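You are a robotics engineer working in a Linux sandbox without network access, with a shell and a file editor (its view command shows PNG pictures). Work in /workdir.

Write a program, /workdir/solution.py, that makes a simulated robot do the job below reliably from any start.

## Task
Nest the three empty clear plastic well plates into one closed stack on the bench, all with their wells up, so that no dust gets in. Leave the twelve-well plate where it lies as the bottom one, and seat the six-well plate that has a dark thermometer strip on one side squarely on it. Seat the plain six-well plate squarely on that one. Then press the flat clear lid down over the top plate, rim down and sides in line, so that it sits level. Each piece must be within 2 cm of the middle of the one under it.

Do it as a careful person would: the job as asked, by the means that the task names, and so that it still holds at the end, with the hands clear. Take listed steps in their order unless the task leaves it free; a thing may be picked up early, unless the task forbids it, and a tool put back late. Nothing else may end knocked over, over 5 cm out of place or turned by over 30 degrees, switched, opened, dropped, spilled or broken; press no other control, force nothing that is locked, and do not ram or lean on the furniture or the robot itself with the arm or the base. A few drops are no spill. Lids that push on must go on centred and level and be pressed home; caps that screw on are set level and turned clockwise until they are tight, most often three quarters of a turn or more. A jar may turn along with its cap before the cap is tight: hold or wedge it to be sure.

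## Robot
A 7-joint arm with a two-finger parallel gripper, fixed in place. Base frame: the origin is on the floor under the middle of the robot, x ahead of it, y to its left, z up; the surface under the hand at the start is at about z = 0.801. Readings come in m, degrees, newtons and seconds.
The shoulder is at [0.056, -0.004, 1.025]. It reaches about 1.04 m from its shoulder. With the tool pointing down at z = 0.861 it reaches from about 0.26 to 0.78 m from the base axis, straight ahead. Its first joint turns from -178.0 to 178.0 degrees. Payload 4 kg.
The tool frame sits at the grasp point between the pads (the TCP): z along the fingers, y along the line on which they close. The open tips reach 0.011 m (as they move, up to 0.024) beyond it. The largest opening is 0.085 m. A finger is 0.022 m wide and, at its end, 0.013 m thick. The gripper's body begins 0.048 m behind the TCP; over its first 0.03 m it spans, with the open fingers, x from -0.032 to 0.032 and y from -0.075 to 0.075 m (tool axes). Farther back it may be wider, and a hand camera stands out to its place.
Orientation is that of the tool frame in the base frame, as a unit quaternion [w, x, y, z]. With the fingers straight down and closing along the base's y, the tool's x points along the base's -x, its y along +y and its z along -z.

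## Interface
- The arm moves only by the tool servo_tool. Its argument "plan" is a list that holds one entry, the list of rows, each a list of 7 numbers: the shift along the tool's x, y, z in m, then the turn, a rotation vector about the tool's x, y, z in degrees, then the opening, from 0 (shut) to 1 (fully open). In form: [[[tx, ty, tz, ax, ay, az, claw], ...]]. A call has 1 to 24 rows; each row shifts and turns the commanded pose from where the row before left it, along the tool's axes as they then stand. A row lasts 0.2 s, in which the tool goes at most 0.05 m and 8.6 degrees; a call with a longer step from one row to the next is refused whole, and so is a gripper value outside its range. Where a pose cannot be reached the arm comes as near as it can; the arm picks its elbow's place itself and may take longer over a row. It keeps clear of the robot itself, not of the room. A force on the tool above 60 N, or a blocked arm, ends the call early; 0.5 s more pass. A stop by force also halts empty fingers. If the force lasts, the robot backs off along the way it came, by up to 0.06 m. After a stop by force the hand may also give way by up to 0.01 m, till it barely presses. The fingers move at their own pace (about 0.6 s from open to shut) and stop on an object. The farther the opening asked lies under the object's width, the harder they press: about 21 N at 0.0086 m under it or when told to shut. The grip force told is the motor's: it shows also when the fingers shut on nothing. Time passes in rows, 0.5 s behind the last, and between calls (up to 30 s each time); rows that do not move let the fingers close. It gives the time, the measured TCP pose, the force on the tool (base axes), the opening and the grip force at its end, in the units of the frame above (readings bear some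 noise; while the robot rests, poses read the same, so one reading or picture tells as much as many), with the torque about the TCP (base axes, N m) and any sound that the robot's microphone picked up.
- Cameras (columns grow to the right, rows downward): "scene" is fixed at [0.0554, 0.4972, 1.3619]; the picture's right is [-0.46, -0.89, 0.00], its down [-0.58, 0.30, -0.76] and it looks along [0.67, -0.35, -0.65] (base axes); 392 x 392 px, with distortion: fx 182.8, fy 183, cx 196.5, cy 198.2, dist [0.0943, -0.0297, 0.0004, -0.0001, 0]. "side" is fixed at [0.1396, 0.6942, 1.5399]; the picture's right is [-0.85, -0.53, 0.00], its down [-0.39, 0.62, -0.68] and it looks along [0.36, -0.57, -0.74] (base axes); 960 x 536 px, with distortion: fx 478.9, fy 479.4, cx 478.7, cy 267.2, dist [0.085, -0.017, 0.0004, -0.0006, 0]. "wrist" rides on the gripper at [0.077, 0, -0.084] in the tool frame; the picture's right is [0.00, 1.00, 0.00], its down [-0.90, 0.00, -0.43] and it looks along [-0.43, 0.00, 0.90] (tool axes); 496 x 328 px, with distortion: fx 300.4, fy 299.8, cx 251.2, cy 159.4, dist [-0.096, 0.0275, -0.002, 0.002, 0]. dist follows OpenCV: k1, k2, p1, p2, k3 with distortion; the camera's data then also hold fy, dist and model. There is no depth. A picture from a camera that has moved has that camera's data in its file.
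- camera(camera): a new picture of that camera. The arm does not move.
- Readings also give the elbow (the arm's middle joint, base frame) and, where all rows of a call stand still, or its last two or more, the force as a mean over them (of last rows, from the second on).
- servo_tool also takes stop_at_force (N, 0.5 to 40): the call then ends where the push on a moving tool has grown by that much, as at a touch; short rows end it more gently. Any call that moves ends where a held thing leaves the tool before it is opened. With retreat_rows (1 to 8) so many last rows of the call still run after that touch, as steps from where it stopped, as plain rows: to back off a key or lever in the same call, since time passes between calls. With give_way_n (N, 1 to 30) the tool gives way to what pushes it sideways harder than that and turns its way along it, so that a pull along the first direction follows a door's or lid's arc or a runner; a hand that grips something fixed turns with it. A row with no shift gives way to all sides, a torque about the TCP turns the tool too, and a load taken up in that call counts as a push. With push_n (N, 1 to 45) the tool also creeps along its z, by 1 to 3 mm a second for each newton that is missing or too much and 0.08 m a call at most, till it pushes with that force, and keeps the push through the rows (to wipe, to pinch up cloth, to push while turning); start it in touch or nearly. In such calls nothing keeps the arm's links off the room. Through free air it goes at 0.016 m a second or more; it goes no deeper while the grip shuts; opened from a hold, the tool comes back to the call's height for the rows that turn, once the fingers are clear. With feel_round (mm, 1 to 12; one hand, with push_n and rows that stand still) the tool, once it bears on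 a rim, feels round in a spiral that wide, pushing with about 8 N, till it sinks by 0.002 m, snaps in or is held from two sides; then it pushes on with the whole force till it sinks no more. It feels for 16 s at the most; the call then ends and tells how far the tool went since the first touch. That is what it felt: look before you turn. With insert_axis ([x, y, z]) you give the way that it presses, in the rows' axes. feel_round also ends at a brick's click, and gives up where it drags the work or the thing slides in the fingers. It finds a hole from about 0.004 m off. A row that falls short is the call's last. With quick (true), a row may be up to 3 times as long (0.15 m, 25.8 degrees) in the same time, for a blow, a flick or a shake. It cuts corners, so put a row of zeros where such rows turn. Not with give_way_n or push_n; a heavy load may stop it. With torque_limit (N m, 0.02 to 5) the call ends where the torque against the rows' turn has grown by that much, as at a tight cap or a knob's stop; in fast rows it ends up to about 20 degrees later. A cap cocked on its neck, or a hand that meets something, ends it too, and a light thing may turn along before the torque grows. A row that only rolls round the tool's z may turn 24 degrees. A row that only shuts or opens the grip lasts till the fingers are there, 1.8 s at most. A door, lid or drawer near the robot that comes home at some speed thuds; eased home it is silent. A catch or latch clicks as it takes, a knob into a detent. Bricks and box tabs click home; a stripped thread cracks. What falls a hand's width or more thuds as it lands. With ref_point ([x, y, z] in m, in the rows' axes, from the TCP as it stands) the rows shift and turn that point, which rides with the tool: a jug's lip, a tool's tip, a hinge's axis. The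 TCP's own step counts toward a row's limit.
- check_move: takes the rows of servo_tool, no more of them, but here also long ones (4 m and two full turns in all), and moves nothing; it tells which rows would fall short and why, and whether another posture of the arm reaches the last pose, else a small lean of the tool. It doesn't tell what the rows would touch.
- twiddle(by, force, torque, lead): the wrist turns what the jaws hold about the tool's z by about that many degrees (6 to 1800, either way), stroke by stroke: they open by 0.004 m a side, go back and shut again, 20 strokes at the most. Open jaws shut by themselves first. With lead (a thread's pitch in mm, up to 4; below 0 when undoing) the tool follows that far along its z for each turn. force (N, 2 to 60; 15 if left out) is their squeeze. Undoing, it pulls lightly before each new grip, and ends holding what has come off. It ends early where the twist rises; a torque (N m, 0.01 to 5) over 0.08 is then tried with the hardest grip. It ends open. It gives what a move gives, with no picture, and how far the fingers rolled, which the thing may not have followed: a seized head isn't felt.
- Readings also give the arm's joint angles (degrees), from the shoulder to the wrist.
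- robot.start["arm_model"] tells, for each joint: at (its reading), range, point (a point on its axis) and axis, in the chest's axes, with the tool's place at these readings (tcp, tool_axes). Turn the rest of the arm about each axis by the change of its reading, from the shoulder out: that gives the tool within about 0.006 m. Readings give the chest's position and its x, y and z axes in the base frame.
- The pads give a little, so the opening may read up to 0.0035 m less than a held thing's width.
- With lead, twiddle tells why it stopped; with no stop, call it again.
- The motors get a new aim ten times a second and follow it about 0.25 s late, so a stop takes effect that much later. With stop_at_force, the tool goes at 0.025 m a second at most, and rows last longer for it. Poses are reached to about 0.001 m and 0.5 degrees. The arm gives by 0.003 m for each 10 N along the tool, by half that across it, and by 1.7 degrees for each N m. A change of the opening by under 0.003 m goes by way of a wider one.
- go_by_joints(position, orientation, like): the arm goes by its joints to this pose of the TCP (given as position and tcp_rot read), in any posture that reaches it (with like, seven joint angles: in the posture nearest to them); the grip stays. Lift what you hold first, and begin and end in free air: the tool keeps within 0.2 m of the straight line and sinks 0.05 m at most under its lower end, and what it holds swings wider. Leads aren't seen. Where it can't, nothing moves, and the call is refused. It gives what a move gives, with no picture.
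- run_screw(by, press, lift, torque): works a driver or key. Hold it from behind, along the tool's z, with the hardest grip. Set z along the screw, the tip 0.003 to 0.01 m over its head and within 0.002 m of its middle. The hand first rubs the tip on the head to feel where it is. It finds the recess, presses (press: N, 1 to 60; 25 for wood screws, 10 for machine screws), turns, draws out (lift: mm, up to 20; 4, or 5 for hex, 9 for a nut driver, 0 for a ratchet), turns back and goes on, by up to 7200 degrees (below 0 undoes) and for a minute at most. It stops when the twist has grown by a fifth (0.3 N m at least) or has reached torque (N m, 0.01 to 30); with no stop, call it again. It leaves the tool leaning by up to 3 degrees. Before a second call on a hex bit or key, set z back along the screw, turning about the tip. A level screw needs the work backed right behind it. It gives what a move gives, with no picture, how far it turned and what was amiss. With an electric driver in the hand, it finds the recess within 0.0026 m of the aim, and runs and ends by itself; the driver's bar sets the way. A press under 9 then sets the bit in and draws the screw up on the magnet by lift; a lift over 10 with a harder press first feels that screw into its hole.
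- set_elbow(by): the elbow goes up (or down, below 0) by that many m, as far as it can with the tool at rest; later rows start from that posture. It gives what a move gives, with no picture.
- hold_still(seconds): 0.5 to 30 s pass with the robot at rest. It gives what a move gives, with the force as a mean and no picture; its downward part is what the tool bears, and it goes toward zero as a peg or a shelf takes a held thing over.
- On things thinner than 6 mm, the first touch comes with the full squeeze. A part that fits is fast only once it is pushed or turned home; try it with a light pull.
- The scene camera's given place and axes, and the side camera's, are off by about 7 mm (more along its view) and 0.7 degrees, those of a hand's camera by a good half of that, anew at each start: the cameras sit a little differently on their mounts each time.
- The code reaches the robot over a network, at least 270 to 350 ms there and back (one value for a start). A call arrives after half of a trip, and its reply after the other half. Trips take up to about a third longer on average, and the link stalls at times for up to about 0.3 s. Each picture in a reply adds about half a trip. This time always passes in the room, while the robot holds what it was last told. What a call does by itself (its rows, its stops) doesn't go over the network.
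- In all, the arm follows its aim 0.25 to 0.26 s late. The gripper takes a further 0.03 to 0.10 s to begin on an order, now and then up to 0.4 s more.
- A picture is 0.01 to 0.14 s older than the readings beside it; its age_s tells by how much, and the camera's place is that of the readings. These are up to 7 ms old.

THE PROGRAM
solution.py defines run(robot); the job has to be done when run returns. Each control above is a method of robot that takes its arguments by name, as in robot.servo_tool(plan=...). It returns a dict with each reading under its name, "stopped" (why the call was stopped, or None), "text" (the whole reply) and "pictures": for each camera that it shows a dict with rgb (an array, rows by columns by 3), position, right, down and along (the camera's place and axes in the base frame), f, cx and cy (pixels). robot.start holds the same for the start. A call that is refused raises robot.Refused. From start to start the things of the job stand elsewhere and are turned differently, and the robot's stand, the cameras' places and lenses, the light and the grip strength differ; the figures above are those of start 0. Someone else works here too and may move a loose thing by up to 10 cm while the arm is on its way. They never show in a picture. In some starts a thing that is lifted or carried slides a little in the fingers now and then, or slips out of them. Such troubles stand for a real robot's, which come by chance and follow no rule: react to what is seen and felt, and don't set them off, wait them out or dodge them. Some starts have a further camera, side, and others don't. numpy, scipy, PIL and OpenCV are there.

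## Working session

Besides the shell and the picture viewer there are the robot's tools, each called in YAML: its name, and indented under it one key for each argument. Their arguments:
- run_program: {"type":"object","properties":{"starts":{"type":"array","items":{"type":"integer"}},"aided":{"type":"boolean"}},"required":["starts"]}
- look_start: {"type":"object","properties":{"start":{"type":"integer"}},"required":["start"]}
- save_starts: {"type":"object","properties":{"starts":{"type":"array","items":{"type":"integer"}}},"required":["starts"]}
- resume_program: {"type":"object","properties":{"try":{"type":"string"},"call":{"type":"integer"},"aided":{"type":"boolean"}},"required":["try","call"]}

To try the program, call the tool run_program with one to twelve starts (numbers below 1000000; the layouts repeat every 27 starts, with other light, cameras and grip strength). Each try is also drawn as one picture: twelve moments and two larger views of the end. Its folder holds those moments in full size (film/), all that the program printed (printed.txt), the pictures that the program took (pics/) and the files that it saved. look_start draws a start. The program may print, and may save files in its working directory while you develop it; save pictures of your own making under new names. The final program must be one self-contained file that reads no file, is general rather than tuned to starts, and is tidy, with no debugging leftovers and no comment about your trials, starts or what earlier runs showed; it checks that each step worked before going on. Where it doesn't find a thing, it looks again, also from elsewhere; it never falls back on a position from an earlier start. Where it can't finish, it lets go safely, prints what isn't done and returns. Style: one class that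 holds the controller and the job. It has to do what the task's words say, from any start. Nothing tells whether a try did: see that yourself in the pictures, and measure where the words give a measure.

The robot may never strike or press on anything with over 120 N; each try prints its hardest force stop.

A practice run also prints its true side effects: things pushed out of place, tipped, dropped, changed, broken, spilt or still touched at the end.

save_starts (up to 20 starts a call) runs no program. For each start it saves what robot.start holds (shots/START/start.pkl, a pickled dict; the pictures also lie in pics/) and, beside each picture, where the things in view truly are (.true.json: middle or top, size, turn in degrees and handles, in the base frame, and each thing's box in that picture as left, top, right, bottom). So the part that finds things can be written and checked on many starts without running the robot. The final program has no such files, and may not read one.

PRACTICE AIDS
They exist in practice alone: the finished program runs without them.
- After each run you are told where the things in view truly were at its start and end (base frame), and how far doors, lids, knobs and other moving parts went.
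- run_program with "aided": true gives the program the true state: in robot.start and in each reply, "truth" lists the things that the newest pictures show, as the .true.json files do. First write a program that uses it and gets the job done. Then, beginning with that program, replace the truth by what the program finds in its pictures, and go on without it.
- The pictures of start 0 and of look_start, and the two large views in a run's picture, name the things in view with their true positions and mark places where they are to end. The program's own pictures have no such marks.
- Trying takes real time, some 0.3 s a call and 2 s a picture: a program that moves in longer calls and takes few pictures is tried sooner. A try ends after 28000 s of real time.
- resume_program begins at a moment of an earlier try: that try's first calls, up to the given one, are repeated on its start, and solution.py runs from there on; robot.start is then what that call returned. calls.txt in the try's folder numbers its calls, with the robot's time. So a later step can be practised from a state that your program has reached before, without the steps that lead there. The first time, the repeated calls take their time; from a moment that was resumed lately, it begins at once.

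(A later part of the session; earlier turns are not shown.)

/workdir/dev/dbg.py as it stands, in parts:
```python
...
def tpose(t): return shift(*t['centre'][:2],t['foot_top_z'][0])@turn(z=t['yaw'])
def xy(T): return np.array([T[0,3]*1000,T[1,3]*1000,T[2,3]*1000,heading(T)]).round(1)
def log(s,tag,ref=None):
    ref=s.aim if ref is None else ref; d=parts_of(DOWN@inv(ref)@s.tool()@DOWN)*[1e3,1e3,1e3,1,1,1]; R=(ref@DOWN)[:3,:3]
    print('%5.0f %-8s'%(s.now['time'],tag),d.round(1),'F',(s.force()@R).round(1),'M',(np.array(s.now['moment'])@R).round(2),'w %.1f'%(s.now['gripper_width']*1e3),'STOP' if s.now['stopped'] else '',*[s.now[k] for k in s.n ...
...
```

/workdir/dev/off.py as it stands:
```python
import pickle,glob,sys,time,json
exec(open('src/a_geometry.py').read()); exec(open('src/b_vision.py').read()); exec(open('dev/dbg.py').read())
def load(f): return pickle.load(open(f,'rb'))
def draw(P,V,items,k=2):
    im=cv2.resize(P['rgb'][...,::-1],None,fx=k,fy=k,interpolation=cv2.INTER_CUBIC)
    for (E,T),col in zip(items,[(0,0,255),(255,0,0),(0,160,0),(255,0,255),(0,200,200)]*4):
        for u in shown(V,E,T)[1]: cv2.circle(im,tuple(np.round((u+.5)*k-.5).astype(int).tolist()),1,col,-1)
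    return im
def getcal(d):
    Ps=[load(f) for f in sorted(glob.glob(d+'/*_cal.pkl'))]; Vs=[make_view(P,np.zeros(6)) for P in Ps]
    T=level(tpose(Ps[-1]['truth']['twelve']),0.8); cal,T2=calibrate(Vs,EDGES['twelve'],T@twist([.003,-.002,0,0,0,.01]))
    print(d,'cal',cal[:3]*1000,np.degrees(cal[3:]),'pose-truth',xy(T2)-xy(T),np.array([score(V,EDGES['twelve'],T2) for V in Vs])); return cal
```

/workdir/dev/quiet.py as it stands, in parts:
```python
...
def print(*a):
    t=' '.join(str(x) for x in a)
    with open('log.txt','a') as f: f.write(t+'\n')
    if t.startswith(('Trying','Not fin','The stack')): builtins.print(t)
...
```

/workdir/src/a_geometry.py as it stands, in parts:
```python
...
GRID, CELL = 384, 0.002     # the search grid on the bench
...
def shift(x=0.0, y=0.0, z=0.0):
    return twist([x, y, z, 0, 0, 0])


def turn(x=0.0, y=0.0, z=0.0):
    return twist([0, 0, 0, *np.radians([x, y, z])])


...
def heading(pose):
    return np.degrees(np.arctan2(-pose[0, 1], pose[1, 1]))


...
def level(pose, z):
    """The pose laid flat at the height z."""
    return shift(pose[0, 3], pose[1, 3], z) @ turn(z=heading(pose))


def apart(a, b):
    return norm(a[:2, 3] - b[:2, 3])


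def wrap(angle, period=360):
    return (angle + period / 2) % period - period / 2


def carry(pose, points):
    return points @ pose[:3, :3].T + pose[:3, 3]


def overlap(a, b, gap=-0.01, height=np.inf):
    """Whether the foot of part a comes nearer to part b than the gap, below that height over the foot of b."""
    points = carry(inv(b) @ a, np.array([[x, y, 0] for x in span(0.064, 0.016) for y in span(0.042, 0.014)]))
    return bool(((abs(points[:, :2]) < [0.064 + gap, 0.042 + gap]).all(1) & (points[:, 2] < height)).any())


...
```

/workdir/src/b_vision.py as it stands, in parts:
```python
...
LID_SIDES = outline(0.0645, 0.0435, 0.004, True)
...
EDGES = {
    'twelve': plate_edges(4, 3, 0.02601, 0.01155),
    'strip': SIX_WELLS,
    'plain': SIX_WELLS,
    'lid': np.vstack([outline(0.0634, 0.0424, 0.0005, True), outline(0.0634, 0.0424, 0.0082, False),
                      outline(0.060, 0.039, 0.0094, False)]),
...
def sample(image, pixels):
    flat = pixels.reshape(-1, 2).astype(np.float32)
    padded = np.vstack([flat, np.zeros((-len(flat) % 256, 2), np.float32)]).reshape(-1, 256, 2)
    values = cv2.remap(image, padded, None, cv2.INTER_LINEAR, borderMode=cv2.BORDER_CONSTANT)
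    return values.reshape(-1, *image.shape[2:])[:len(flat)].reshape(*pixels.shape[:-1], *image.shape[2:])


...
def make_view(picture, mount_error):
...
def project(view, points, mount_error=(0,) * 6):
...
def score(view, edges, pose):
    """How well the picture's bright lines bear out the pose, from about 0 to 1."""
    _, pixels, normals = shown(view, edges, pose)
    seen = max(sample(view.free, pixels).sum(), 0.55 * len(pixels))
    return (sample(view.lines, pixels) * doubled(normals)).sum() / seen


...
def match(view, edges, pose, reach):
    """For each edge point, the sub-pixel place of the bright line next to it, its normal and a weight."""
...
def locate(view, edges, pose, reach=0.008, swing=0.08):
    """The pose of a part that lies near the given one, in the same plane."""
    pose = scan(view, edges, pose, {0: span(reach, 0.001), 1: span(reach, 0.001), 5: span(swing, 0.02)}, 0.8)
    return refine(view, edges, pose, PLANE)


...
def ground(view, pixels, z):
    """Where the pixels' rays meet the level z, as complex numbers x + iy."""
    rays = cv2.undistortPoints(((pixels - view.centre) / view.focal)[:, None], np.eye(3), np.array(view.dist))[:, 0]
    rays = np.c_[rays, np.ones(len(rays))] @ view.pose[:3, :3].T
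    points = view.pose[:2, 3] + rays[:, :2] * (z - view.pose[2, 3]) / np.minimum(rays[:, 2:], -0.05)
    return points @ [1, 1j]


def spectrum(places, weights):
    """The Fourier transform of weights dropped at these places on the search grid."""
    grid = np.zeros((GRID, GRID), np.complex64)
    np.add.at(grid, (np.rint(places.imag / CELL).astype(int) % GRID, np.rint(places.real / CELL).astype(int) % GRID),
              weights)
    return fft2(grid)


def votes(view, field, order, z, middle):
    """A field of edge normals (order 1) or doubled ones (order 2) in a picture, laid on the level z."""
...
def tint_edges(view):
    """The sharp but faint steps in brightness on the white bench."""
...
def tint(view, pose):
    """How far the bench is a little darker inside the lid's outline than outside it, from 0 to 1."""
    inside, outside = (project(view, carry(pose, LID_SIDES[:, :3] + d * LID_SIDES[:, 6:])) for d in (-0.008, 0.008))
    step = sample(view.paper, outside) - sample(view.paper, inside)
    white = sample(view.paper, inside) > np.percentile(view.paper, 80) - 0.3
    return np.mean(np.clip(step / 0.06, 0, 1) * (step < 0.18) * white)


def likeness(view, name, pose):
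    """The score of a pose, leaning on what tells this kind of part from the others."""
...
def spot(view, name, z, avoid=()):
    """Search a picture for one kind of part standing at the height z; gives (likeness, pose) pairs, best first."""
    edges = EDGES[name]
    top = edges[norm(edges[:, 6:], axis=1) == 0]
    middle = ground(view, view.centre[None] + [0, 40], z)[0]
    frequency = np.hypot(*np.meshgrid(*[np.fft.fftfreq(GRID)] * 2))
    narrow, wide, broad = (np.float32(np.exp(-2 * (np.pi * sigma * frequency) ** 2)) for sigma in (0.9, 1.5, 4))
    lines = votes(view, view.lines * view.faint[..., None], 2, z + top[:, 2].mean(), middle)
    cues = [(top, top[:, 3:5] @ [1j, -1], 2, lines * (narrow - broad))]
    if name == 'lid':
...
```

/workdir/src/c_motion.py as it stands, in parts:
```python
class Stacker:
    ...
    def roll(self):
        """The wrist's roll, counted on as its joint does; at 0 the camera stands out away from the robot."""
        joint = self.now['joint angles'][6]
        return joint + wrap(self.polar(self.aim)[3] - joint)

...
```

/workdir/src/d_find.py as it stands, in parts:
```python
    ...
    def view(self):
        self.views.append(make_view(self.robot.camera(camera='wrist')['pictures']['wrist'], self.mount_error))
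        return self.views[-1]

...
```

```bash
cd /workdir; python - <<'E'
import re,glob,numpy as np
rows=[]
for f in sorted(glob.glob('runs/03[5-9]_*/printed.txt')+glob.glob('runs/04[0-5]_*/printed.txt')+glob.glob('runs/053_*/log.txt')):
    L=open(f).read().splitlines(); pinch=g0=None
    for i,l in enumerate(L):
        if 'pinch' in l and l.split()[0]=='pinch': pinch=float(l.split()[1]); g0=None
        if l.strip().startswith('grasp'):
            g=np.array(re.search(r'\[(.*)\]',l).group(1).split(),float)
            if g0 is None: g0=g
        if re.match(r'\s*\d+ press',l):
            a=[np.array(x.split(),float) for x in re.findall(r'\[(.*?)\]',l)]
            nxt=L[i+1].strip()
            ok=nxt.startswith('misfit')
            rows.append((f.split('/')[1],pinch,pinch+g0[2],g[2]-g0[2],a[0][2],*a[0][3:5],*a[2][:2],nxt[:70] if ok else 'RETRY'))
z=np.array([r[4] for r in rows]); b=np.array([r[2] for r in rows]); ok=np.array([r[-1]!='RETRY' for r in rows])
print(len(rows),ok.sum(),np.percentile(z[ok],[0,5,25,50,75,95,100]),np.percentile(b,[0,5,50,95,100]), np.corrcoef(z[ok],b[ok])[0,1], np.percentile((z-b)[ok],[0,5,25,50,75,95,100]))
for r in rows:
    if r[-1]=='RETRY' or r[4]>0.7: print(r[0],np.round(r[1:-1],2),r[-1])
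E
```

```text
161 84 [-0.3  -0.1   0.1   0.25  0.4   0.8   1.  ] [-0.48 -0.26 -0.04  0.91  1.63] 0.3900983781319486 [-1.12   -0.6485  0.1     0.25    0.38    0.6085  1.    ]
035_start4 [ 3.07e+01 -9.00e-02 -4.00e-02 -0.00e+00 -1.00e-01 -0.00e+00 -1.00e-02
 -2.00e-02] RETRY
035_start4 [ 3.07e+01 -9.00e-02  0.00e+00 -0.00e+00 -1.00e-01 -1.00e-01  1.00e-02
 -1.00e-02] RETRY
035_start4 [ 3.07e+01 -9.00e-02  5.00e-02  0.00e+00  1.00e-01  1.00e-01  2.00e-02
  1.00e-02] RETRY
035_start4 [30.7  -0.09  0.1  -0.   -0.1  -0.3   0.04  0.09] RETRY
035_start4 [ 3.07e+01 -9.00e-02  1.90e-01  1.00e-01 -0.00e+00  1.00e-01 -3.00e-02
 -1.10e-01] RETRY
035_start4 [30.7  -0.09  0.16 -0.1   0.    0.2  -0.1  -0.04] RETRY
035_start4 [30.7  -0.09  0.2   0.2  -0.1   0.1   0.05  0.06] RETRY
035_start4 [30.7  -0.09  0.22 -0.1   0.   -0.1  -0.07 -0.07] RETRY
035_start4 [30.7  -0.09  0.3   0.2  -0.2   0.1   0.08 -0.08] RETRY
035_start4 [30.7  -0.09  0.33  1.1   0.   -0.6  -0.05 -0.27] RETRY
035_start4 [ 3.07e+01 -9.00e-02  3.00e-01  2.00e-01 -3.00e-01  2.00e-01  2.00e-02
 -1.30e-01] RETRY
035_start4 [30.7  -0.09  0.32 -0.1   0.2   0.1  -0.1  -0.05] RETRY
035_start4 [ 3.07e+01 -9.00e-02  3.60e-01  3.00e-01 -0.00e+00  2.00e-01 -7.00e-02
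  3.00e-02] RETRY
035_start4 [30.7  -0.09  0.35  0.2  -0.1   0.2   0.06  0.11] RETRY
035_start4 [30.7  -0.09  0.34  0.   -0.1   0.    0.08  0.23] RETRY
035_start4 [ 3.07e+01 -9.00e-02  4.00e-01  1.00e-01  0.00e+00  2.00e-01  1.00e-02
 -1.00e-02] RETRY
035_start4 [ 3.07e+01 -9.00e-02  3.60e-01 -3.00e-01 -1.00e-01  2.00e-01  1.00e-02
  1.90e-01] RETRY
035_start4 [30.7  -0.09  0.42  0.3  -0.1   0.2  -0.1   0.06] RETRY
035_start4 [ 3.07e+01 -9.00e-02  4.30e-01  2.00e+00 -1.00e-01  0.00e+00  1.10e-01
  2.00e-02] RETRY
035_start4 [ 3.07e+01 -9.00e-02  4.30e-01  0.00e+00 -1.00e-01  2.00e-01  4.00e-02
  2.00e-02] RETRY
035_start4 [30.7  -0.09  0.44  0.2  -0.1   0.2   0.1   0.04] RETRY
035_start4 [30.7  -0.09  0.43  0.1   0.1   0.1  -0.07  0.09] RETRY
035_start4 [30.7  -0.09  0.46  0.3  -0.1   0.2   0.05  0.12] RETRY
035_start4 [30.7  -0.09  0.5  -0.1  -0.    0.1   0.06  0.2 ] RETRY
035_start4 [30.7  -0.09  0.52  0.1   0.   -0.1  -0.05  0.1 ] RETRY
035_start4 [ 3.07e+01 -9.00e-02  4.80e-01 -1.00e-01 -1.00e-01  2.00e-01 -0.00e+00
  3.00e-02] RETRY
035_start4 [30.7  -0.09  0.51  0.2  -0.1   0.2   0.09  0.11] RETRY
035_start4 [30.7  -0.09  0.54 -0.1  -0.1   0.    0.16  0.18] RETRY
035_start4 [ 3.07e+01 -9.00e-02  5.60e-01  2.20e+00  0.00e+00 -1.00e-01  2.00e-02
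  5.00e-02] RETRY
035_start4 [30.7  -0.09  0.53  1.   -0.   -0.4  -0.06 -0.29] RETRY
035_start4 [30.7  -0.09  0.53  0.4  -0.1   0.2   0.06 -0.15] RETRY
035_start4 [ 3.07e+01 -9.00e-02  5.70e-01  2.00e-01 -0.00e+00  2.00e-01  3.00e-02
 -1.00e-02] RETRY
035_start4 [30.7  -0.09  0.51 -0.2   0.1   0.   -0.    0.11] RETRY
035_start6 [30.8  -0.04  0.    0.   -0.   -0.1   0.13 -0.17] RETRY
035_start6 [30.8  -0.04  0.    0.    0.3  -0.2   0.11 -0.25] RETRY
035_start6 [ 3.08e+01 -4.00e-02  3.00e-02  2.00e-01 -1.00e-01 -2.00e-01  1.80e-01
 -0.00e+00] RETRY
035_start6 [ 3.08e+01 -4.00e-02  5.00e-02  1.00e-01  1.00e-01 -2.00e-01  1.60e-01
 -1.00e-02] RETRY
035_start6 [30.8  -0.04  0.07  0.    0.3  -0.1   0.06 -0.22] RETRY
035_start6 [30.8  -0.04  0.07  0.    0.3  -0.2   0.14 -0.22] RETRY
035_start6 [30.8  -0.04  0.11  0.    0.   -0.2   0.11 -0.27] RETRY
035_start6 [30.8  -0.04  0.12  0.4   0.3  -0.1   0.16 -0.12] RETRY
035_start6 [30.8  -0.04  0.12  0.1  -0.   -0.2   0.25 -0.23] RETRY
035_start6 [30.8  -0.04  0.13  0.3   0.1  -0.2   0.18 -0.28] RETRY
035_start6 [30.8  -0.04  0.12 -0.2  -0.1  -0.1   0.19 -0.39] RETRY
035_start6 [30.8  -0.04  0.18  0.3   0.3  -0.1   0.2  -0.2 ] RETRY
035_start6 [30.8  -0.04  0.14  0.    0.1  -0.2   0.19 -0.04] RETRY
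035_start6 [30.8  -0.04  0.17  0.5   0.1  -0.1   0.2  -0.12] RETRY
035_start6 [ 3.08e+01 -4.00e-02  1.60e-01 -2.00e-01  2.00e-01 -2.00e-01  9.00e-02
 -3.00e-02] RETRY
035_start6 [30.8  -0.04  0.16  0.5   0.2  -0.2   0.23 -0.06] RETRY
035_start6 [30.8  -0.04  0.15 -0.1   0.1  -0.2   0.08 -0.19] RETRY
035_start6 [30.8  -0.04  0.17  0.2   0.2  -0.1   0.15 -0.19] RETRY
035_start6 [30.8  -0.04  0.17 -0.2   0.2  -0.2   0.11 -0.19] RETRY
035_start6 [30.8  -0.04  0.19  0.4   0.2  -0.2   0.14 -0.11] RETRY
035_start6 [30.8  -0.04  0.18  0.1  -0.1  -0.2   0.18 -0.21] RETRY
035_start6 [30.8  -0.04  0.17  0.3  -0.   -0.1   0.18 -0.14] RETRY
035_start6 [30.8  -0.04  0.22 -0.2   0.2  -0.1   0.07 -0.27] RETRY
035_start6 [30.8  -0.04  0.19  0.6   0.4   0.1   0.18 -0.13] RETRY
035_start6 [30.8  -0.04  0.19  0.5  -0.2  -0.2   0.14 -0.13] RETRY
035_start6 [30.8  -0.04  0.21 -0.1   0.1  -0.2   0.2  -0.15] RETRY
035_start6 [30.8  -0.04  0.21  0.2   0.2  -0.2   0.11 -0.07] RETRY
035_start6 [30.8  -0.04  0.21 -0.1   0.   -0.2   0.13 -0.26] RETRY
035_start6 [30.8  -0.04  0.2   0.5   0.2  -0.2   0.11 -0.18] RETRY
035_start6 [30.8  -0.04  0.2  -0.3   0.1  -0.2   0.11 -0.24] RETRY
035_start6 [30.8  -0.04  0.22  0.5   0.3  -0.1   0.21 -0.2 ] RETRY
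035_start6 [30.8  -0.04  0.2  -0.1  -0.1  -0.1   0.2  -0.18] RETRY
035_start6 [30.8  -0.04  0.21  0.6   0.2  -0.1   0.13 -0.24] RETRY
035_start6 [30.8  -0.04  0.22 -0.1   0.1  -0.1   0.13 -0.25] RETRY
035_start6 [30.8  -0.04  0.18  0.5   0.3  -0.1   0.1  -0.14] RETRY
036_start11 [32.2   0.16  0.14  0.8   0.4   0.1   0.05 -0.09] misfit 0.45 0.67 [ 0.04 -0.03  0.    0.14  0.11  0.07]
041_start27 [ 3.125e+01  5.600e-01 -7.430e+00  1.000e+00 -1.000e-01 -0.000e+00
 -5.000e-02 -1.000e-02] misfit 0.41 0.59 [ 0.11  0.03 -0.02  0.24 -0.06  0.02]
042_start28 [ 3.15e+01 -2.00e-01 -9.00e-02  8.00e-01  2.00e-01 -1.00e-01  2.00e-02
 -8.00e-02] misfit 0.57 0.82 [-1.42  0.04  0.92  0.08 -0.81 -0.03]
042_start33 [31.8   0.14 -0.08  1.5   0.   -0.5  -0.04 -0.21] RETRY
042_start33 [ 3.15e+01  2.60e-01  2.00e-02  9.00e-01 -1.00e-01  1.00e-01  1.30e-01
  1.50e-01] misfit 0.41 0.65 [-0.18  0.09  0.62  0.22  0.26 -0.  ]
043_start34 [32.4  -0.36  0.14  1.1  -0.2   0.1  -0.15 -0.  ] RETRY
053_start105 [30.8   0.55 -6.78  0.8  -0.3   0.1  -0.05 -0.17] misfit 0.46 0.75 [-0.02  0.    0.39  0.03  0.22  0.1 ]
053_start109 [ 3.1e+01  1.9e-01 -5.0e-02  8.0e-01  2.0e-01 -0.0e+00  1.0e-02  6.0e-02] misfit 0.49 0.77 [-0.17  0.04  0.41  0.23 -0.19  0.01]
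053_start118 [ 3.01e+01  1.00e-02 -1.00e-02  1.10e+00  2.00e-01 -3.00e-01  1.60e-01
 -4.00e-02] RETRY
053_start74 [32.4   1.63  0.05  2.   -0.5   0.2  -0.23  0.  ] RETRY
053_start74 [ 3.24e+01  1.63e+00  1.00e-01  1.40e+00 -3.00e-01 -3.00e-01 -4.00e-02
 -1.00e-02] RETRY
053_start74 [32.4   1.63  0.18  2.3  -0.7   0.1  -0.17  0.08] RETRY
053_start74 [32.4   1.63 -0.32  1.6   0.4   0.1   0.25  0.06] RETRY
053_start74 [32.4   1.63 -0.24  1.7  -0.5  -0.1  -0.2   0.07] RETRY
053_start84 [30.4   0.59  0.05  2.1   0.6   0.2   0.15  0.06] RETRY
```

```bash
cd /workdir; head -3 runs/053_start47/log.txt; cat > dev/t47.py <<'E'
exec(open('dev/off.py').read())
d=sys.argv[1]; name=sys.argv[2]
import re
l=[x for x in open(d+'/log.txt') if x.strip().startswith('cal')][0]; a=[np.array(x.split(),float) for x in re.findall(r'\[(.*?)\]',l)]
cal=np.r_[a[0]/1e3,np.radians(a[1])]; ims=[]
for f in sorted(glob.glob(d+'/*_v.pkl')):
    P=load(f)
    if name not in P['truth']: continue
    T=tpose(P['truth'][name]); V=make_view(P,cal); px=project(V,carry(T,EDGES[name][:,:3])); fr=sample(V.free,px).mean()
    if fr<0.3: continue
    T2=locate(V,EDGES[name],level(T,.8),.005,.06)
    print(f[-9:],np.round(P['tcp'],2),'free %.2f'%fr,'at truth %.2f (%.2f)'%(likeness(V,name,T2),score(V,EDGES[name],T2)),xy(T2),[('%.2f'%a,xy(p)) for a,p in spot(V,name,.8)])
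    ims.append(P['rgb'][...,::-1])
ims=ims[:9]; ims+=[0*ims[0]]*(-len(ims)%3)
cv2.imwrite('v/t47.png',np.vstack([np.hstack(ims[i:i+3]) for i in range(0,len(ims),3)]))
E
python dev/t47.py runs/053_start47 lid
```

```text
   inspect twelve 0.70 [360.9 -54.6 800.  106.5] t0
   cal [4.07 0.36 4.03] [ 0.15 -0.28 -0.09] [0.64 0.65 0.65 0.69]
   inspect strip 0.65 [610.7 -63.7 800.    3. ] t0
016_v.pkl [ 0.32 -0.54  0.97] free 1.00 at truth 0.38 (0.14) [ 411.3 -656.1  800.  -176.6] [('0.11', array([ 401.2, -843. ,  800. ,   89.2])), ('0.05', array([ 368.4, -576.4,  800. ,    3.7]))]
017_v.pkl [ 0.47 -0.43  0.97] free 0.68 at truth 0.32 (0.21) [ 416.1 -655.5  800.  -176.5] [('0.23', array([ 415.9, -663.4,  800. ,    3.5])), ('0.08', array([ 481.1, -559. ,  800. ,    3.4])), ('0.06', array([ 801.7, -515.4,  800. ,  170.3]))]
032_v.pkl [ 0.4  -0.49  0.93] free 0.94 at truth 0.32 (0.15) [ 411.6 -655.9  800.  -176.4] [('0.28', array([ 415. , -665.2,  800. ,    3.6])), ('0.08', array([ 416.2, -833.6,  800. ,   88.9])), ('0.05', array([ 344.3, -555.7,  800. ,   96.3]))]
033_v.pkl [ 0.53 -0.36  0.93] free 0.41 at truth 0.13 (0.05) [ 416.1 -657.1  800.  -174.4] [('0.18', array([ 730.4, -327.4,  800. ,   89.6])), ('0.10', array([ 655.6, -433. ,  800. ,   87.8])), ('0.07', array([ 796.1, -520.8,  800. ,  150.6]))]
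035_v.pkl [ 0.34 -0.52  1.  ] free 1.00 at truth 0.41 (0.18) [ 410.7 -655.8  800.  -176.4] [('0.12', array([ 350.1, -793.3,  800. ,   91.4])), ('0.07', array([ 370.3, -569.5,  800. ,    6.4]))]
049_v.pkl [ 0.27 -0.54  0.95] free 0.67 at truth 0.34 (0.16) [ 411.8 -655.9  800.  -176.4] [('0.14', array([ 347.1, -681.1,  800. ,   93.9])), ('0.03', array([ 339.4, -557.2,  800. ,   94.4])), ('0.02', array([ 518.3, -638.1,  800. ,  138.1]))]
050_v.pkl [ 0.42 -0.44  0.94] free 0.60 at truth 0.30 (0.18) [ 416.  -655.5  800.  -176.5] [('0.16', array([ 435.7, -666.8,  800. ,   93.3])), ('0.01', array([ 343.7, -539. ,  800. ,   89.7]))]
063_v.pkl [ 0.32 -0.53  0.96] free 0.82 at truth 0.45 (0.25) [ 411.1 -655.6  800.  -176.5] [('0.13', array([ 349.2, -793.3,  800. ,   91.8])), ('0.06', array([ 361.9, -573.8,  800. ,    3.6]))]
064_v.pkl [ 0.47 -0.43  0.96] free 0.69 at truth 0.25 (0.09) [ 414.5 -655.7  800.  -176.6] [('0.08', array([ 810.1, -461.7,  800. ,  164.7])), ('0.04', array([ 510.1, -595.5,  800. ,   92.8])), ('0.03', array([ 506.9, -675.1,  800. ,  101.5]))]
```

View /workdir/v/t47.png

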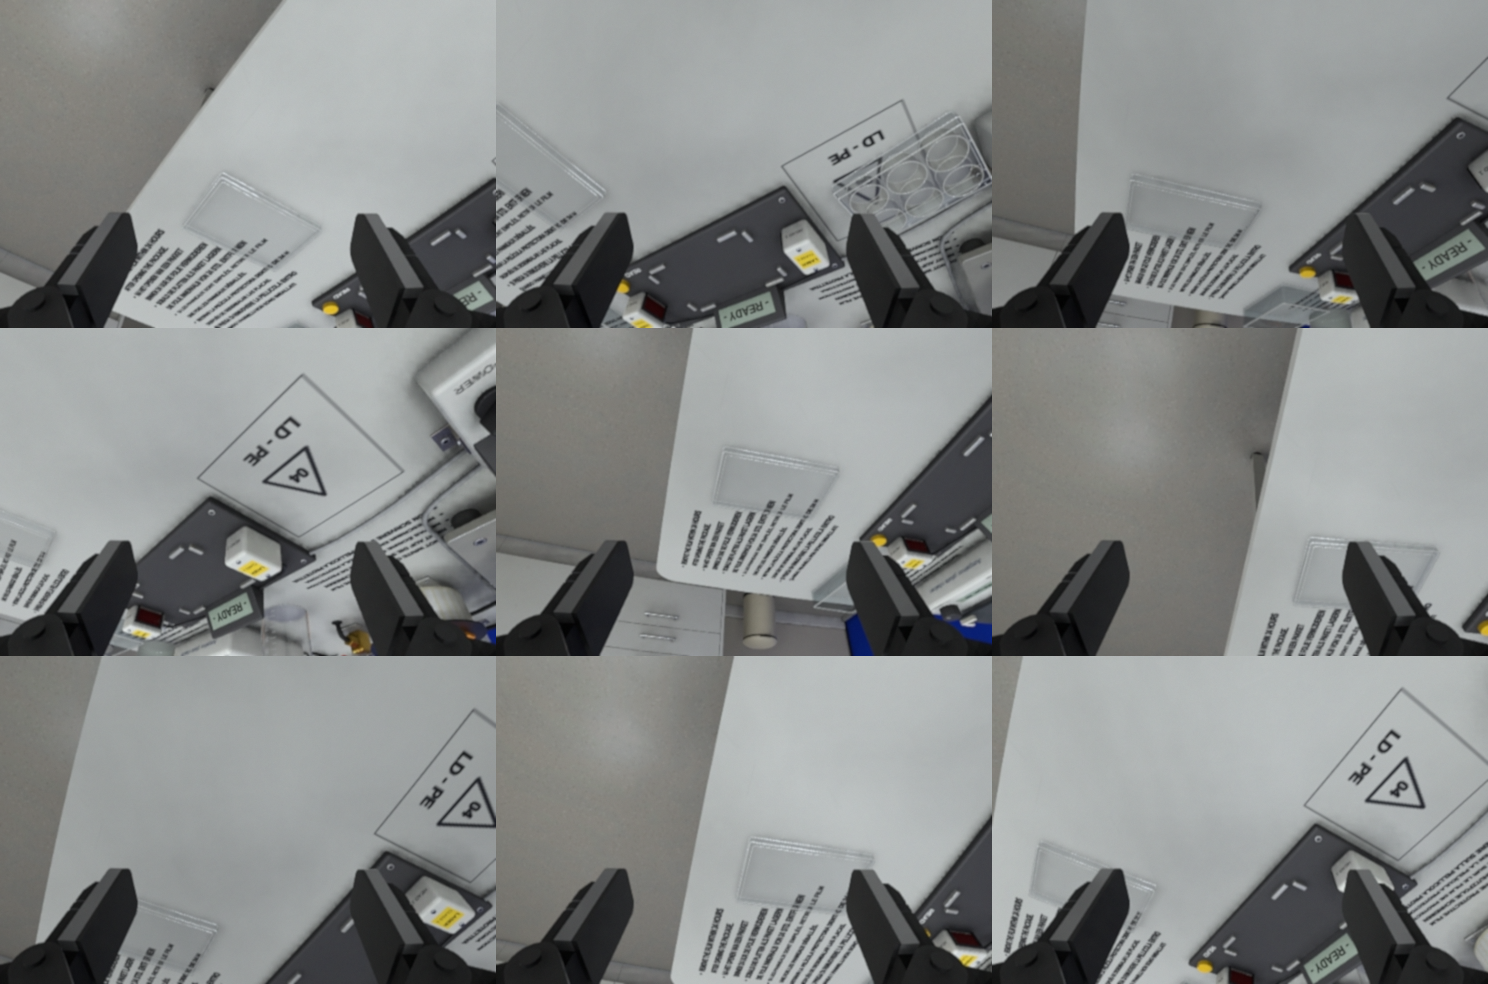

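```bash
cd /workdir; cat > dev/t48.py <<'E'
exec(open('dev/off.py').read())
d=sys.argv[1]; name='lid'
import re
l=[x for x in open(d+'/log.txt') if x.strip().startswith('cal')][0]; a=[np.array(x.split(),float) for x in re.findall(r'\[(.*?)\]',l)]
cal=np.r_[a[0]/1e3,np.radians(a[1])]; ims=[]
for n in sys.argv[2:]:
    P=load(f'{d}/{n}_v.pkl'); view=make_view(P,cal); z=.8; T=tpose(P['truth'][name])
    edges = EDGES[name]
    top = edges[norm(edges[:, 6:], axis=1) == 0]
    middle = ground(view, view.centre[None] + [0, 40], z)[0]
    frequency = np.hypot(*np.meshgrid(*[np.fft.fftfreq(GRID)] * 2))
    narrow, wide, broad = (np.float32(np.exp(-2 * (np.pi * sigma * frequency) ** 2)) for sigma in (0.9, 1.5, 4))
    lines = votes(view, view.lines * view.faint[..., None], 2, z + top[:, 2].mean(), middle)
    cues = [(top, top[:, 3:5] @ [1j, -1], 2, lines * (narrow - broad))]
    te=tint_edges(view)
    cues.append((LID_SIDES, LID_SIDES[:, 6:8] @ [1, 1j], 1, votes(view, te, 1, z + 0.004, middle) * wide))
    R=[]
    for yaw in range(0,180,4):
        spin = np.exp(1j * np.radians(yaw))
        R.append([np.fft.fftshift(ifft2(seen * spectrum(points[:, :2] @ [1, 1j] * spin, (normals * spin) ** order / len(points)).conj()).real) for points, normals, order, seen in cues])
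    R=np.array(R); S=R.sum(1)
    steps = (np.arange(GRID) - GRID // 2) * CELL; places=middle + steps + 1j * steps[:, None]
    near=abs(places-complex(*T[:2,3]))<.012
    i=np.unravel_index((S*near).argmax(),S.shape); print(n,'truth',i[0]*4,R[i[0],:,i[1],i[2]],places[i[1:]].round(3))
    B=S.copy()
    for k in range(5):
        i=np.unravel_index(B.argmax(),S.shape); print('    ',i[0]*4,R[i[0],:,i[1],i[2]],places[i[1:]].round(3)); B[:,abs(places-places[i[1:]])<.03]=0
    g=lambda a:cv2.cvtColor(np.uint8(np.clip(a,0,1)*255),cv2.COLOR_GRAY2BGR)
    ims.append(np.hstack([P['rgb'][...,::-1],g(norm(view.lines*view.faint[...,None],axis=2)),g(2*norm(te,axis=2))]))
cv2.imwrite('v/t47.png',np.vstack(ims))
E
python dev/t48.py runs/053_start47 016 035 063
```

```text
016 truth 4 [-0.01  0.13] (0.415-0.662j)
     92 [0.03 0.15] (0.343-0.552j)
     96 [0.01 0.15] (0.399-0.838j)
     136 [0.   0.15] (0.487-0.65j)
     92 [-0.    0.14] (0.501-0.488j)
     92 [-0.01  0.14] (0.345-0.69j)
035 truth 4 [-0.01  0.16] (0.413-0.665j)
     92 [0.02 0.17] (0.349-0.795j)
     92 [-0.01  0.2 ] (0.347-0.753j)
     92 [0.01 0.18] (0.349-0.833j)
     92 [-0.    0.18] (0.347-0.723j)
     92 [-0.    0.17] (0.347-0.691j)
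063 truth 8 [0.05 0.05] (0.413-0.651j)
     92 [0.02 0.2 ] (0.349-0.793j)
     92 [-0.01  0.22] (0.347-0.753j)
     92 [-0.    0.19] (0.347-0.723j)
     92 [-0.    0.19] (0.349-0.829j)
     92 [-0.01  0.19] (0.347-0.689j)
```

View /workdir/v/t47.png

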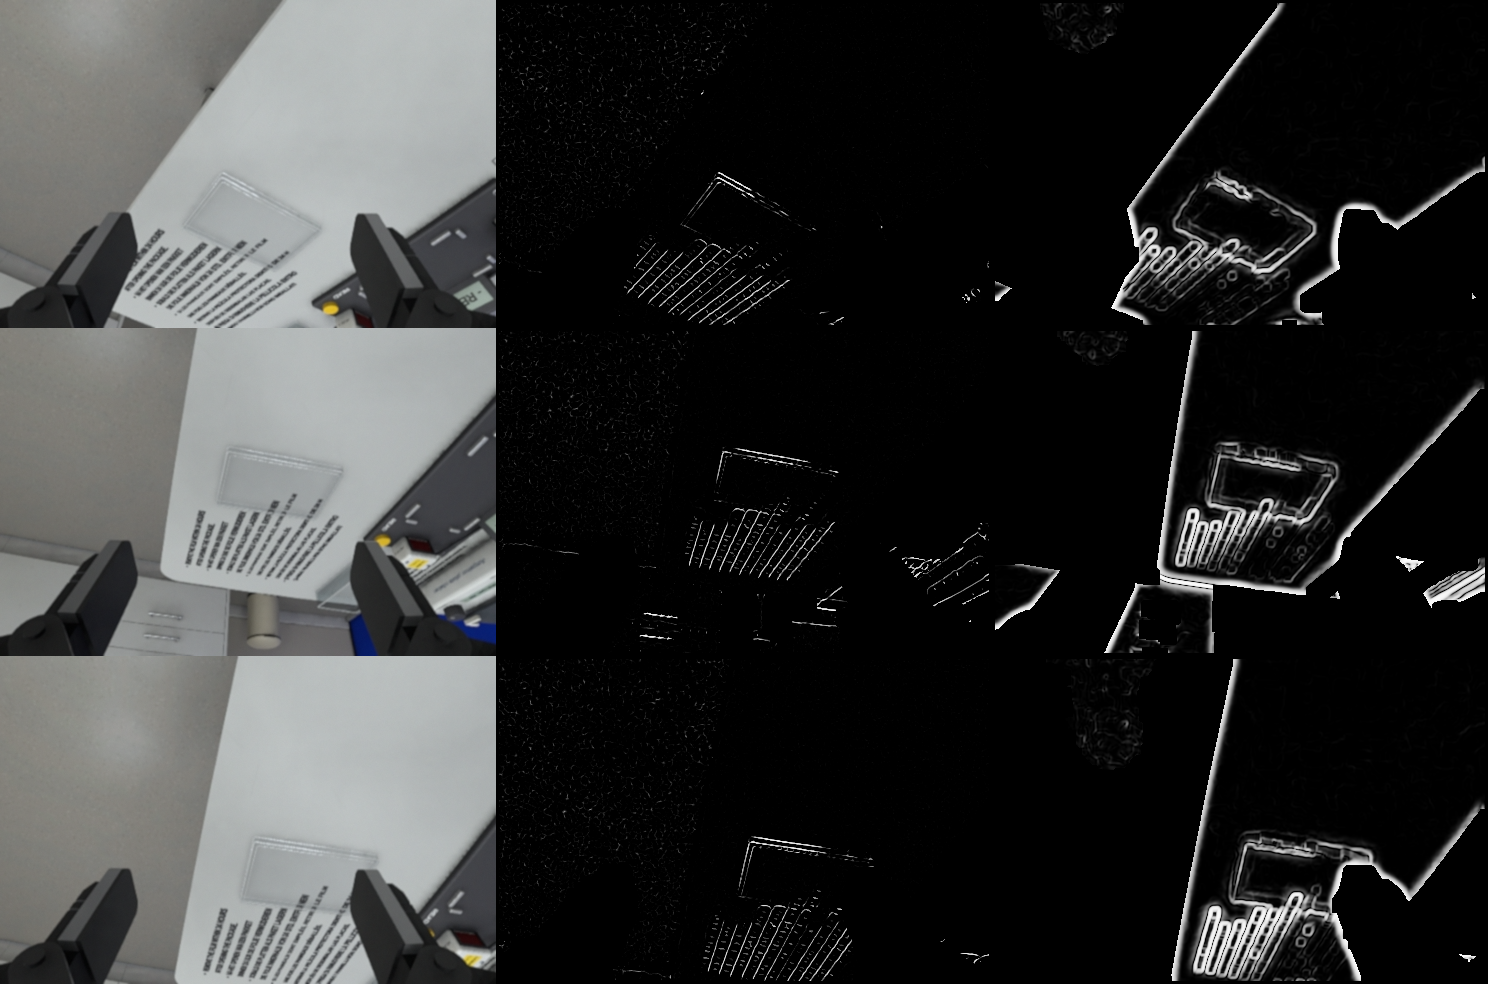

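```bash
cd /workdir; cat > dev/bench_mk.py <<'E'
exec(open('dev/off.py').read())
import re,os
out=[]
for d in sorted(glob.glob('runs/03[6-9]_*')+glob.glob('runs/040_*')+glob.glob('runs/05[3-9]_*')):
    f=d+'/log.txt' if os.path.exists(d+'/log.txt') else d+'/printed.txt'
    ls=[x for x in open(f) if x.strip().startswith('cal')]
    if not ls: continue
    a=[np.array(x.split(),float) for x in re.findall(r'\[(.*?)\]',ls[-1])]; cal=np.r_[a[0]/1e3,np.radians(a[1])]
    fs=sorted(glob.glob(d+'/*_v.pkl')); Ps=[load(f) for f in fs]
    first=[P['truth']['lid'] for P in Ps if 'lid' in P['truth']]
    if not first: continue
    for f,P in zip(fs,Ps):
        t=P['truth'].get('lid',first[0])
        if t['foot_top_z'][0]>.803 or P['w']>.0856: break
        if P['w']<.08: continue
        T=level(tpose(t),.8); V=make_view(P,cal); fr=sample(V.free,project(V,carry(T,EDGES['lid'][:,:3]))).mean()
        if fr>.3 and P['seen'] is not None and 'lid' not in P['seen']: continue
        others=[level(tpose(x),.8) for n,x in P['truth'].items() if n!='lid']
        out.append(dict(f=f,cal=cal,T=T,fr=fr,wide=P['tcp'][2]>.925,others=others))
pickle.dump(out,open('dev/bench_lid.pkl','wb'))
print(len(out),sum(o['fr']>.75 and o['wide'] for o in out),sum(o['fr']>.75 and not o['wide'] for o in out),sum(o['fr']<.05 and o['wide'] for o in out))
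E
python dev/bench_mk.py
cat > dev/bench_lid.py <<'E'
exec(open('dev/off.py').read())
for v in sys.argv[1:]: exec(open(v).read())
from multiprocessing import Pool
cv2.setNumThreads(1)
B=load('dev/bench_lid.pkl')
pos=[o for o in B if o['fr']>.6]; neg=[o for o in B if o['fr']<.05 and o['wide']][::3]
def one(o):
    V=make_view(load(o['f']),o['cal']); r=[x for x in spot(V,'lid',.8,o['others']) if norm(x[1][:2,3]-[.06,0])<.88]
    hit=[(a,p) for a,p in r if apart(p,o['T'])<.02 and abs(wrap(heading(p)-heading(o['T']),180))<10]
    exact=[a for a,p in hit if apart(p,o['T'])<.0035]
    return max([a for a,p in hit],default=0),max([a for a,p in r if apart(p,o['T'])>.08],default=0),max(exact,default=0)
t=time.time()
with Pool(2) as p: R=np.array(p.map(one,pos+neg))
w=np.array([o['wide'] for o in pos]); H=R[:len(pos)]
print('wide',w.sum(),'hit>.3 %.3f >.2 %.3f any %.3f'%tuple((H[w,0]>x).mean() for x in (.3,.2,0)),'| close',(~w).sum(),'exact>.38 %.3f'%(H[~w,2]>.38).mean(),np.sort(H[~w,2])[:6],'| false n',len(R),[(R[:,1]>x).sum() for x in (.2,.25,.3,.38)],'%.0fs'%(time.time()-t))
print([(o['f'][5:-6],round(o['fr'],1),round(h,2)) for o,h in zip(pos,H[:,0]) if h<.3 and o['fr']>.8])
E
python dev/bench_lid.py
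```

```text
2745 103 39 844
wide 136 hit>.3 0.537 >.2 0.676 any 0.706 | close 43 exact>.38 0.953 [0.   0.   0.5  0.52 0.56 0.62] | false n 461 [np.int64(38), np.int64(21), np.int64(5), np.int64(3)] 219s
[('038_start18/002', np.float32(1.0), np.float64(0.28)), ('038_start18/003', np.float32(0.9), np.float64(0.13)), ('038_start18/023', np.float32(0.9), np.float64(0.27)), ('038_start18/025', np.float32(1.0), np.float64(0.29)), ('038_start18/026', np.float32(1.0), np.float64(0.0)), ('038_start18/1717', np.float32(1.0), np.float64(0.0)), ('038_start18/1756', np.float32(1.0), np.float64(0.28)), ('038_start18/1757', np.float32(1.0), np.float64(0.0)), ('038_start18/963', np.float32(1.0), np.float64(0.27)), ('038_start18/999', np.float32(1.0), np.float64(0.26)), ('038_start24/006', np.float32(1.0), np.float64(0.0)), ('038_start24/012', np.float32(1.0), np.float64(0.0)), ('039_start18/002', np.float32(1.0), np.float64(0.3)), ('039_start18/003', np.float32(0.9), np.float64(0.13)), ('039_start18/023', np.float32(1.0), np.float64(0.29)), ('039_start18/024', np.float32(1.0), np.float64(0.0)), ('039_start18/053', np.float32(0.9), np.float64(0.27)), ('039_start18/070', np.float32(1.0), np.float64(0.0)), ('039_start18/076', np.float32(0.9), np.float64(0.27)), ('039_start22/032', np.float32(1.0), np.float64(0.0)), ('039_start26/054', np.float32(0.9), np.float64(0.0)), ('039_start26/061', np.float32(0.9), np.float64(0.0)), ('039_start26/062', np.float32(0.8), np.float64(0.0)), ('039_start26/077', np.float32(0.8), np.float64(0.21)), ('040_start18/002', np.float32(1.0), np.float64(0.29)), ('040_start18/003', np.float32(0.9), np.float64(0.13)), ('040_start18/023', np.float32(1.0), np.float64(0.28)), ('040_start18/024', np.float32(1.0), np.float64(0.0)), ('053_start47/016', np.float32(1.0), np.float64(0.0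)), ('053_start47/032', np.float32(0.9), np.float64(0.28)), ('053_start47/035', np.float32(1.0), np.float64(0.0)), ('053_start47/063', np.float32(0.8), np.float64(0.0)), ('053_start97/006', np.float32(1.0), np.float64(0.25))]
```

```bash
cd /workdir; cat > dev/bench_show.py <<'E'
exec(open('dev/off.py').read())
B={o['f'][5:-6]:o for o in load('dev/bench_lid.pkl')}
ims=[]
for k in sys.argv[1:]:
    o=B[k]; P=load(o['f']); V=make_view(P,o['cal']); im=P['rgb'][...,::-1].copy()
    for u in project(V,carry(o['T'],np.array([[x,y,0] for x in (-.075,.075) for y in (-.054,.054)]))): cv2.circle(im,tuple(u.astype(int).tolist()),2,(0,0,255),-1)
    T2=locate(V,EDGES['lid'],o['T'],.005,.06); print(k,'%.2f %.2f'%(score(V,EDGES['lid'],T2),tint(V,T2)),xy(T2)-xy(o['T']))
    ims.append(im)
ims+=[0*ims[0]]*(-len(ims)%3)
cv2.imwrite('v/t47.png',np.vstack([np.hstack(ims[i:i+3]) for i in range(0,len(ims),3)]))
E
python dev/bench_show.py 038_start18/002 038_start18/003 038_start18/026 038_start24/006 038_start24/012 039_start22/032 039_start26/054 039_start26/077 053_start97/006
```

```text
038_start18/002 0.05 0.71 [ 0.3 -3.2  0.   2.1]
038_start18/003 0.02 0.35 [ -1.4 -10.4   0.    0.7]
038_start18/026 0.01 0.68 [ 0.  -5.1  0.   0.1]
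038_start24/006 0.18 0.62 [ 1.6 -1.5  0.   0.1]
038_start24/012 0.13 0.64 [ 0.8 -4.7  0.   0.3]
039_start22/032 0.14 0.90 [-0.4  0.4  0.   0.4]
039_start26/054 0.13 0.58 [ 1.1 -1.   0.  -0.5]
039_start26/077 0.04 0.60 [ 1.8  0.9  0.  -0.2]
053_start97/006 0.06 0.80 [ 0.4 -1.   0.   0.2]
```

View /workdir/v/t47.png

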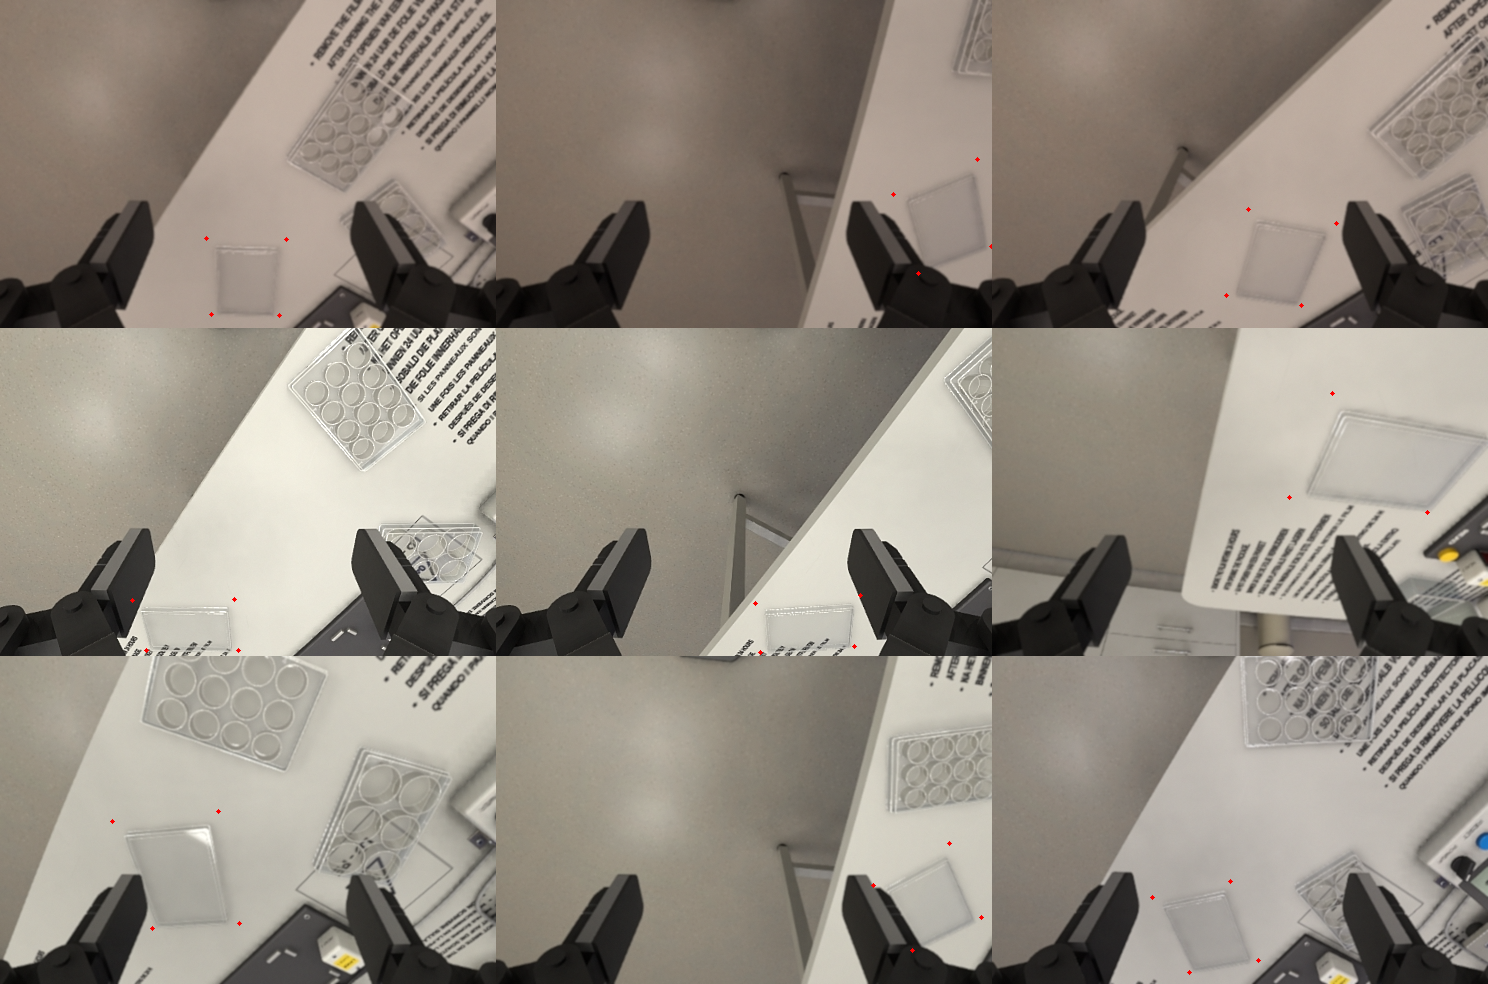

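```bash
cd /workdir; cat > dev/var1.py <<'E'
def paper_at(view, points):
    """The brightness of the white bench at these points, and NaN where something else is seen."""
    white = view.free * cv2.erode(np.uint8(view.paper > np.percentile(view.paper, 85) - 0.35), np.ones((5, 5), np.uint8))
    pixels = project(view, points)
    return np.where(sample(white, pixels) > 0.99, sample(view.paper, pixels), np.nan)


def tint_edges(view, places, z):
    """The faint steps in brightness at these places, as complex numbers that point to the lighter side."""
    paper = cv2.GaussianBlur(paper_at(view, np.dstack([places.real, places.imag, np.full(places.shape, z)])), (3, 3), 0)
    step = np.nan_to_num(sum(way * (np.roll(paper, -3, axis) - np.roll(paper, 3, axis)) for axis, way in ((1, 1), (0, 1j))))
    return step * abs(step) / (abs(step) ** 2 + 0.03 ** 2) * (abs(step) < 0.2)


def tint(view, pose):
    """How far the bench is a little darker inside the lid's outline than outside it, from 0 to 1."""
    step = np.subtract(*paper_at(view, np.array([carry(pose, LID_SIDES[:, :3] + d * LID_SIDES[:, 6:]) for d in (0.008, -0.008)])))
    step = step[~np.isnan(step)]
    return np.sum(np.clip(step / 0.06, -0.5, 1) * (abs(step) < 0.2)) / max(len(step), 0.8 * len(LID_SIDES))

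TW=0.3
def spot(view, name, z, avoid=(), info=None):
    """Search a picture for one kind of part standing at the height z; gives (likeness, pose) pairs, best first."""
    edges = EDGES[name]
    top = edges[norm(edges[:, 6:], axis=1) == 0]
    middle = ground(view, view.centre[None] + [0, 40], z)[0]
    steps = (np.arange(GRID) - GRID // 2) * CELL
    places, found = middle + steps + 1j * steps[:, None], []
    frequency = np.hypot(*np.meshgrid(*[np.fft.fftfreq(GRID)] * 2))
    narrow, broad = (np.float32(np.exp(-2 * (np.pi * sigma * frequency) ** 2)) for sigma in (0.9, 4))
    lines = votes(view, view.lines * view.faint[..., None], 2, z + top[:, 2].mean(), middle)
    cues = [(top, top[:, 3:5] @ [1j, -1], 2, lines * (narrow - broad))]
    if name == 'lid':
        cues.append((LID_SIDES, LID_SIDES[:, 6:8] @ [1, 1j], 1, TW * fft2(np.complex64(np.fft.ifftshift(tint_edges(view, places, z + 0.004))))))
    best, best_yaw = np.zeros((2, GRID, GRID))
    for yaw in range(0, 180, 4):
        spin = np.exp(1j * np.radians(yaw))
        product = sum(seen * spectrum(points[:, :2] @ [1, 1j] * spin, (normals * spin) ** order / len(points)).conj()
                      for points, normals, order, seen in cues)
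        response = np.fft.fftshift(ifft2(product).real)
        best_yaw[response > best] = yaw
        best = np.maximum(best, response)
    for pose in avoid:
        best[abs(places - complex(*pose[:2, 3])) < 0.065] = 0
    for _ in range(3):
        if best.max() < 0.05:
            break
        near = abs(places - places.flat[best.argmax()]) < 0.075
        rivals, trials = best * near, []
        while len(trials) < 3 and rivals.max() > 0.6 * best.max():
            place, yaw = places.flat[rivals.argmax()], best_yaw.flat[rivals.argmax()]
            r=rivals.max()
            rivals[abs(places - place) < 0.012] = 0
            rough=shift(place.real, place.imag, z) @ turn(z=yaw)
            pose = locate(view, edges, rough, 0.005, 0.06)
            if info is not None: info.append((r,rough,pose,score(view,edges,pose),tint(view,pose),tint(view,rough)))
            trials.append((likeness(view, name, pose), pose))
        fit, pose = max(trials, key=itemgetter(0))
        if not any(overlap(pose, other) for other in [*avoid, *(item[1] for item in found if item[0] > fit)]):
            found.append((fit, pose))
        best[near] = 0
    return sorted(found, key=itemgetter(0), reverse=True)
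E
cat > dev/bench2.py <<'E'
exec(open('dev/off.py').read())
for v in sys.argv[1:]: exec(open(v).read())
from multiprocessing import Pool
cv2.setNumThreads(1)
B=load('dev/bench_lid.pkl')
pos=[o for o in B if o['fr']>.6]; neg=[o for o in B if o['fr']<.05 and o['wide']][::3]
def one(o):
    V=make_view(load(o['f']),o['cal']); info=[]; spot(V,'lid',.8,o['others'],info); out=[]
    for r,rough,p,sc,t1,t0 in info:
        if norm(p[:2,3]-[.06,0])>.88 or any(overlap(p,x) for x in o['others']): continue
        k=1 if apart(p,o['T'])<.015 and abs(wrap(heading(p)-heading(o['T']),180))<10 else 0 if apart(p,o['T'])>.1 else .5
        out.append((k,r,sc,t1,t0,o['wide'],apart(p,o['T']),apart(rough,o['T']),*p[:2,3]))
    return out
with Pool(2) as p: R=p.map(one,pos+neg)
pickle.dump((R,pos,neg),open('/tmp/R.pkl','wb'))
print('any',np.mean([any(x[0]==1 for x in r) for r in R[:len(pos)]]))
A=np.array([x for r in R for x in r]); im=np.full((700,1400,3),255,np.uint8)
for k,col in ((0,(0,0,255)),(1,(0,140,0))):
    for x in A[A[:,0]==k]:
        for off,t in ((0,x[3]),(700,x[4])): cv2.circle(im,(int(off+100+x[2]*700),int(620-t*600)),3,col,-1 if x[5] else 1)
for off in (0,700):
    for v in np.arange(0,1.01,.2): cv2.line(im,(off+100,int(620-v*600)),(off+690,int(620-v*600)),(200,200,200)); cv2.line(im,(int(off+100+v*700),0),(int(off+100+v*700),700),(200,200,200))
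cv2.imwrite('v/t47.png',im)
E
time python dev/bench2.py dev/var1.py
```

```text
any 1.0
real	3m17.522s
user	6m8.124s
sys	0m18.698s
```

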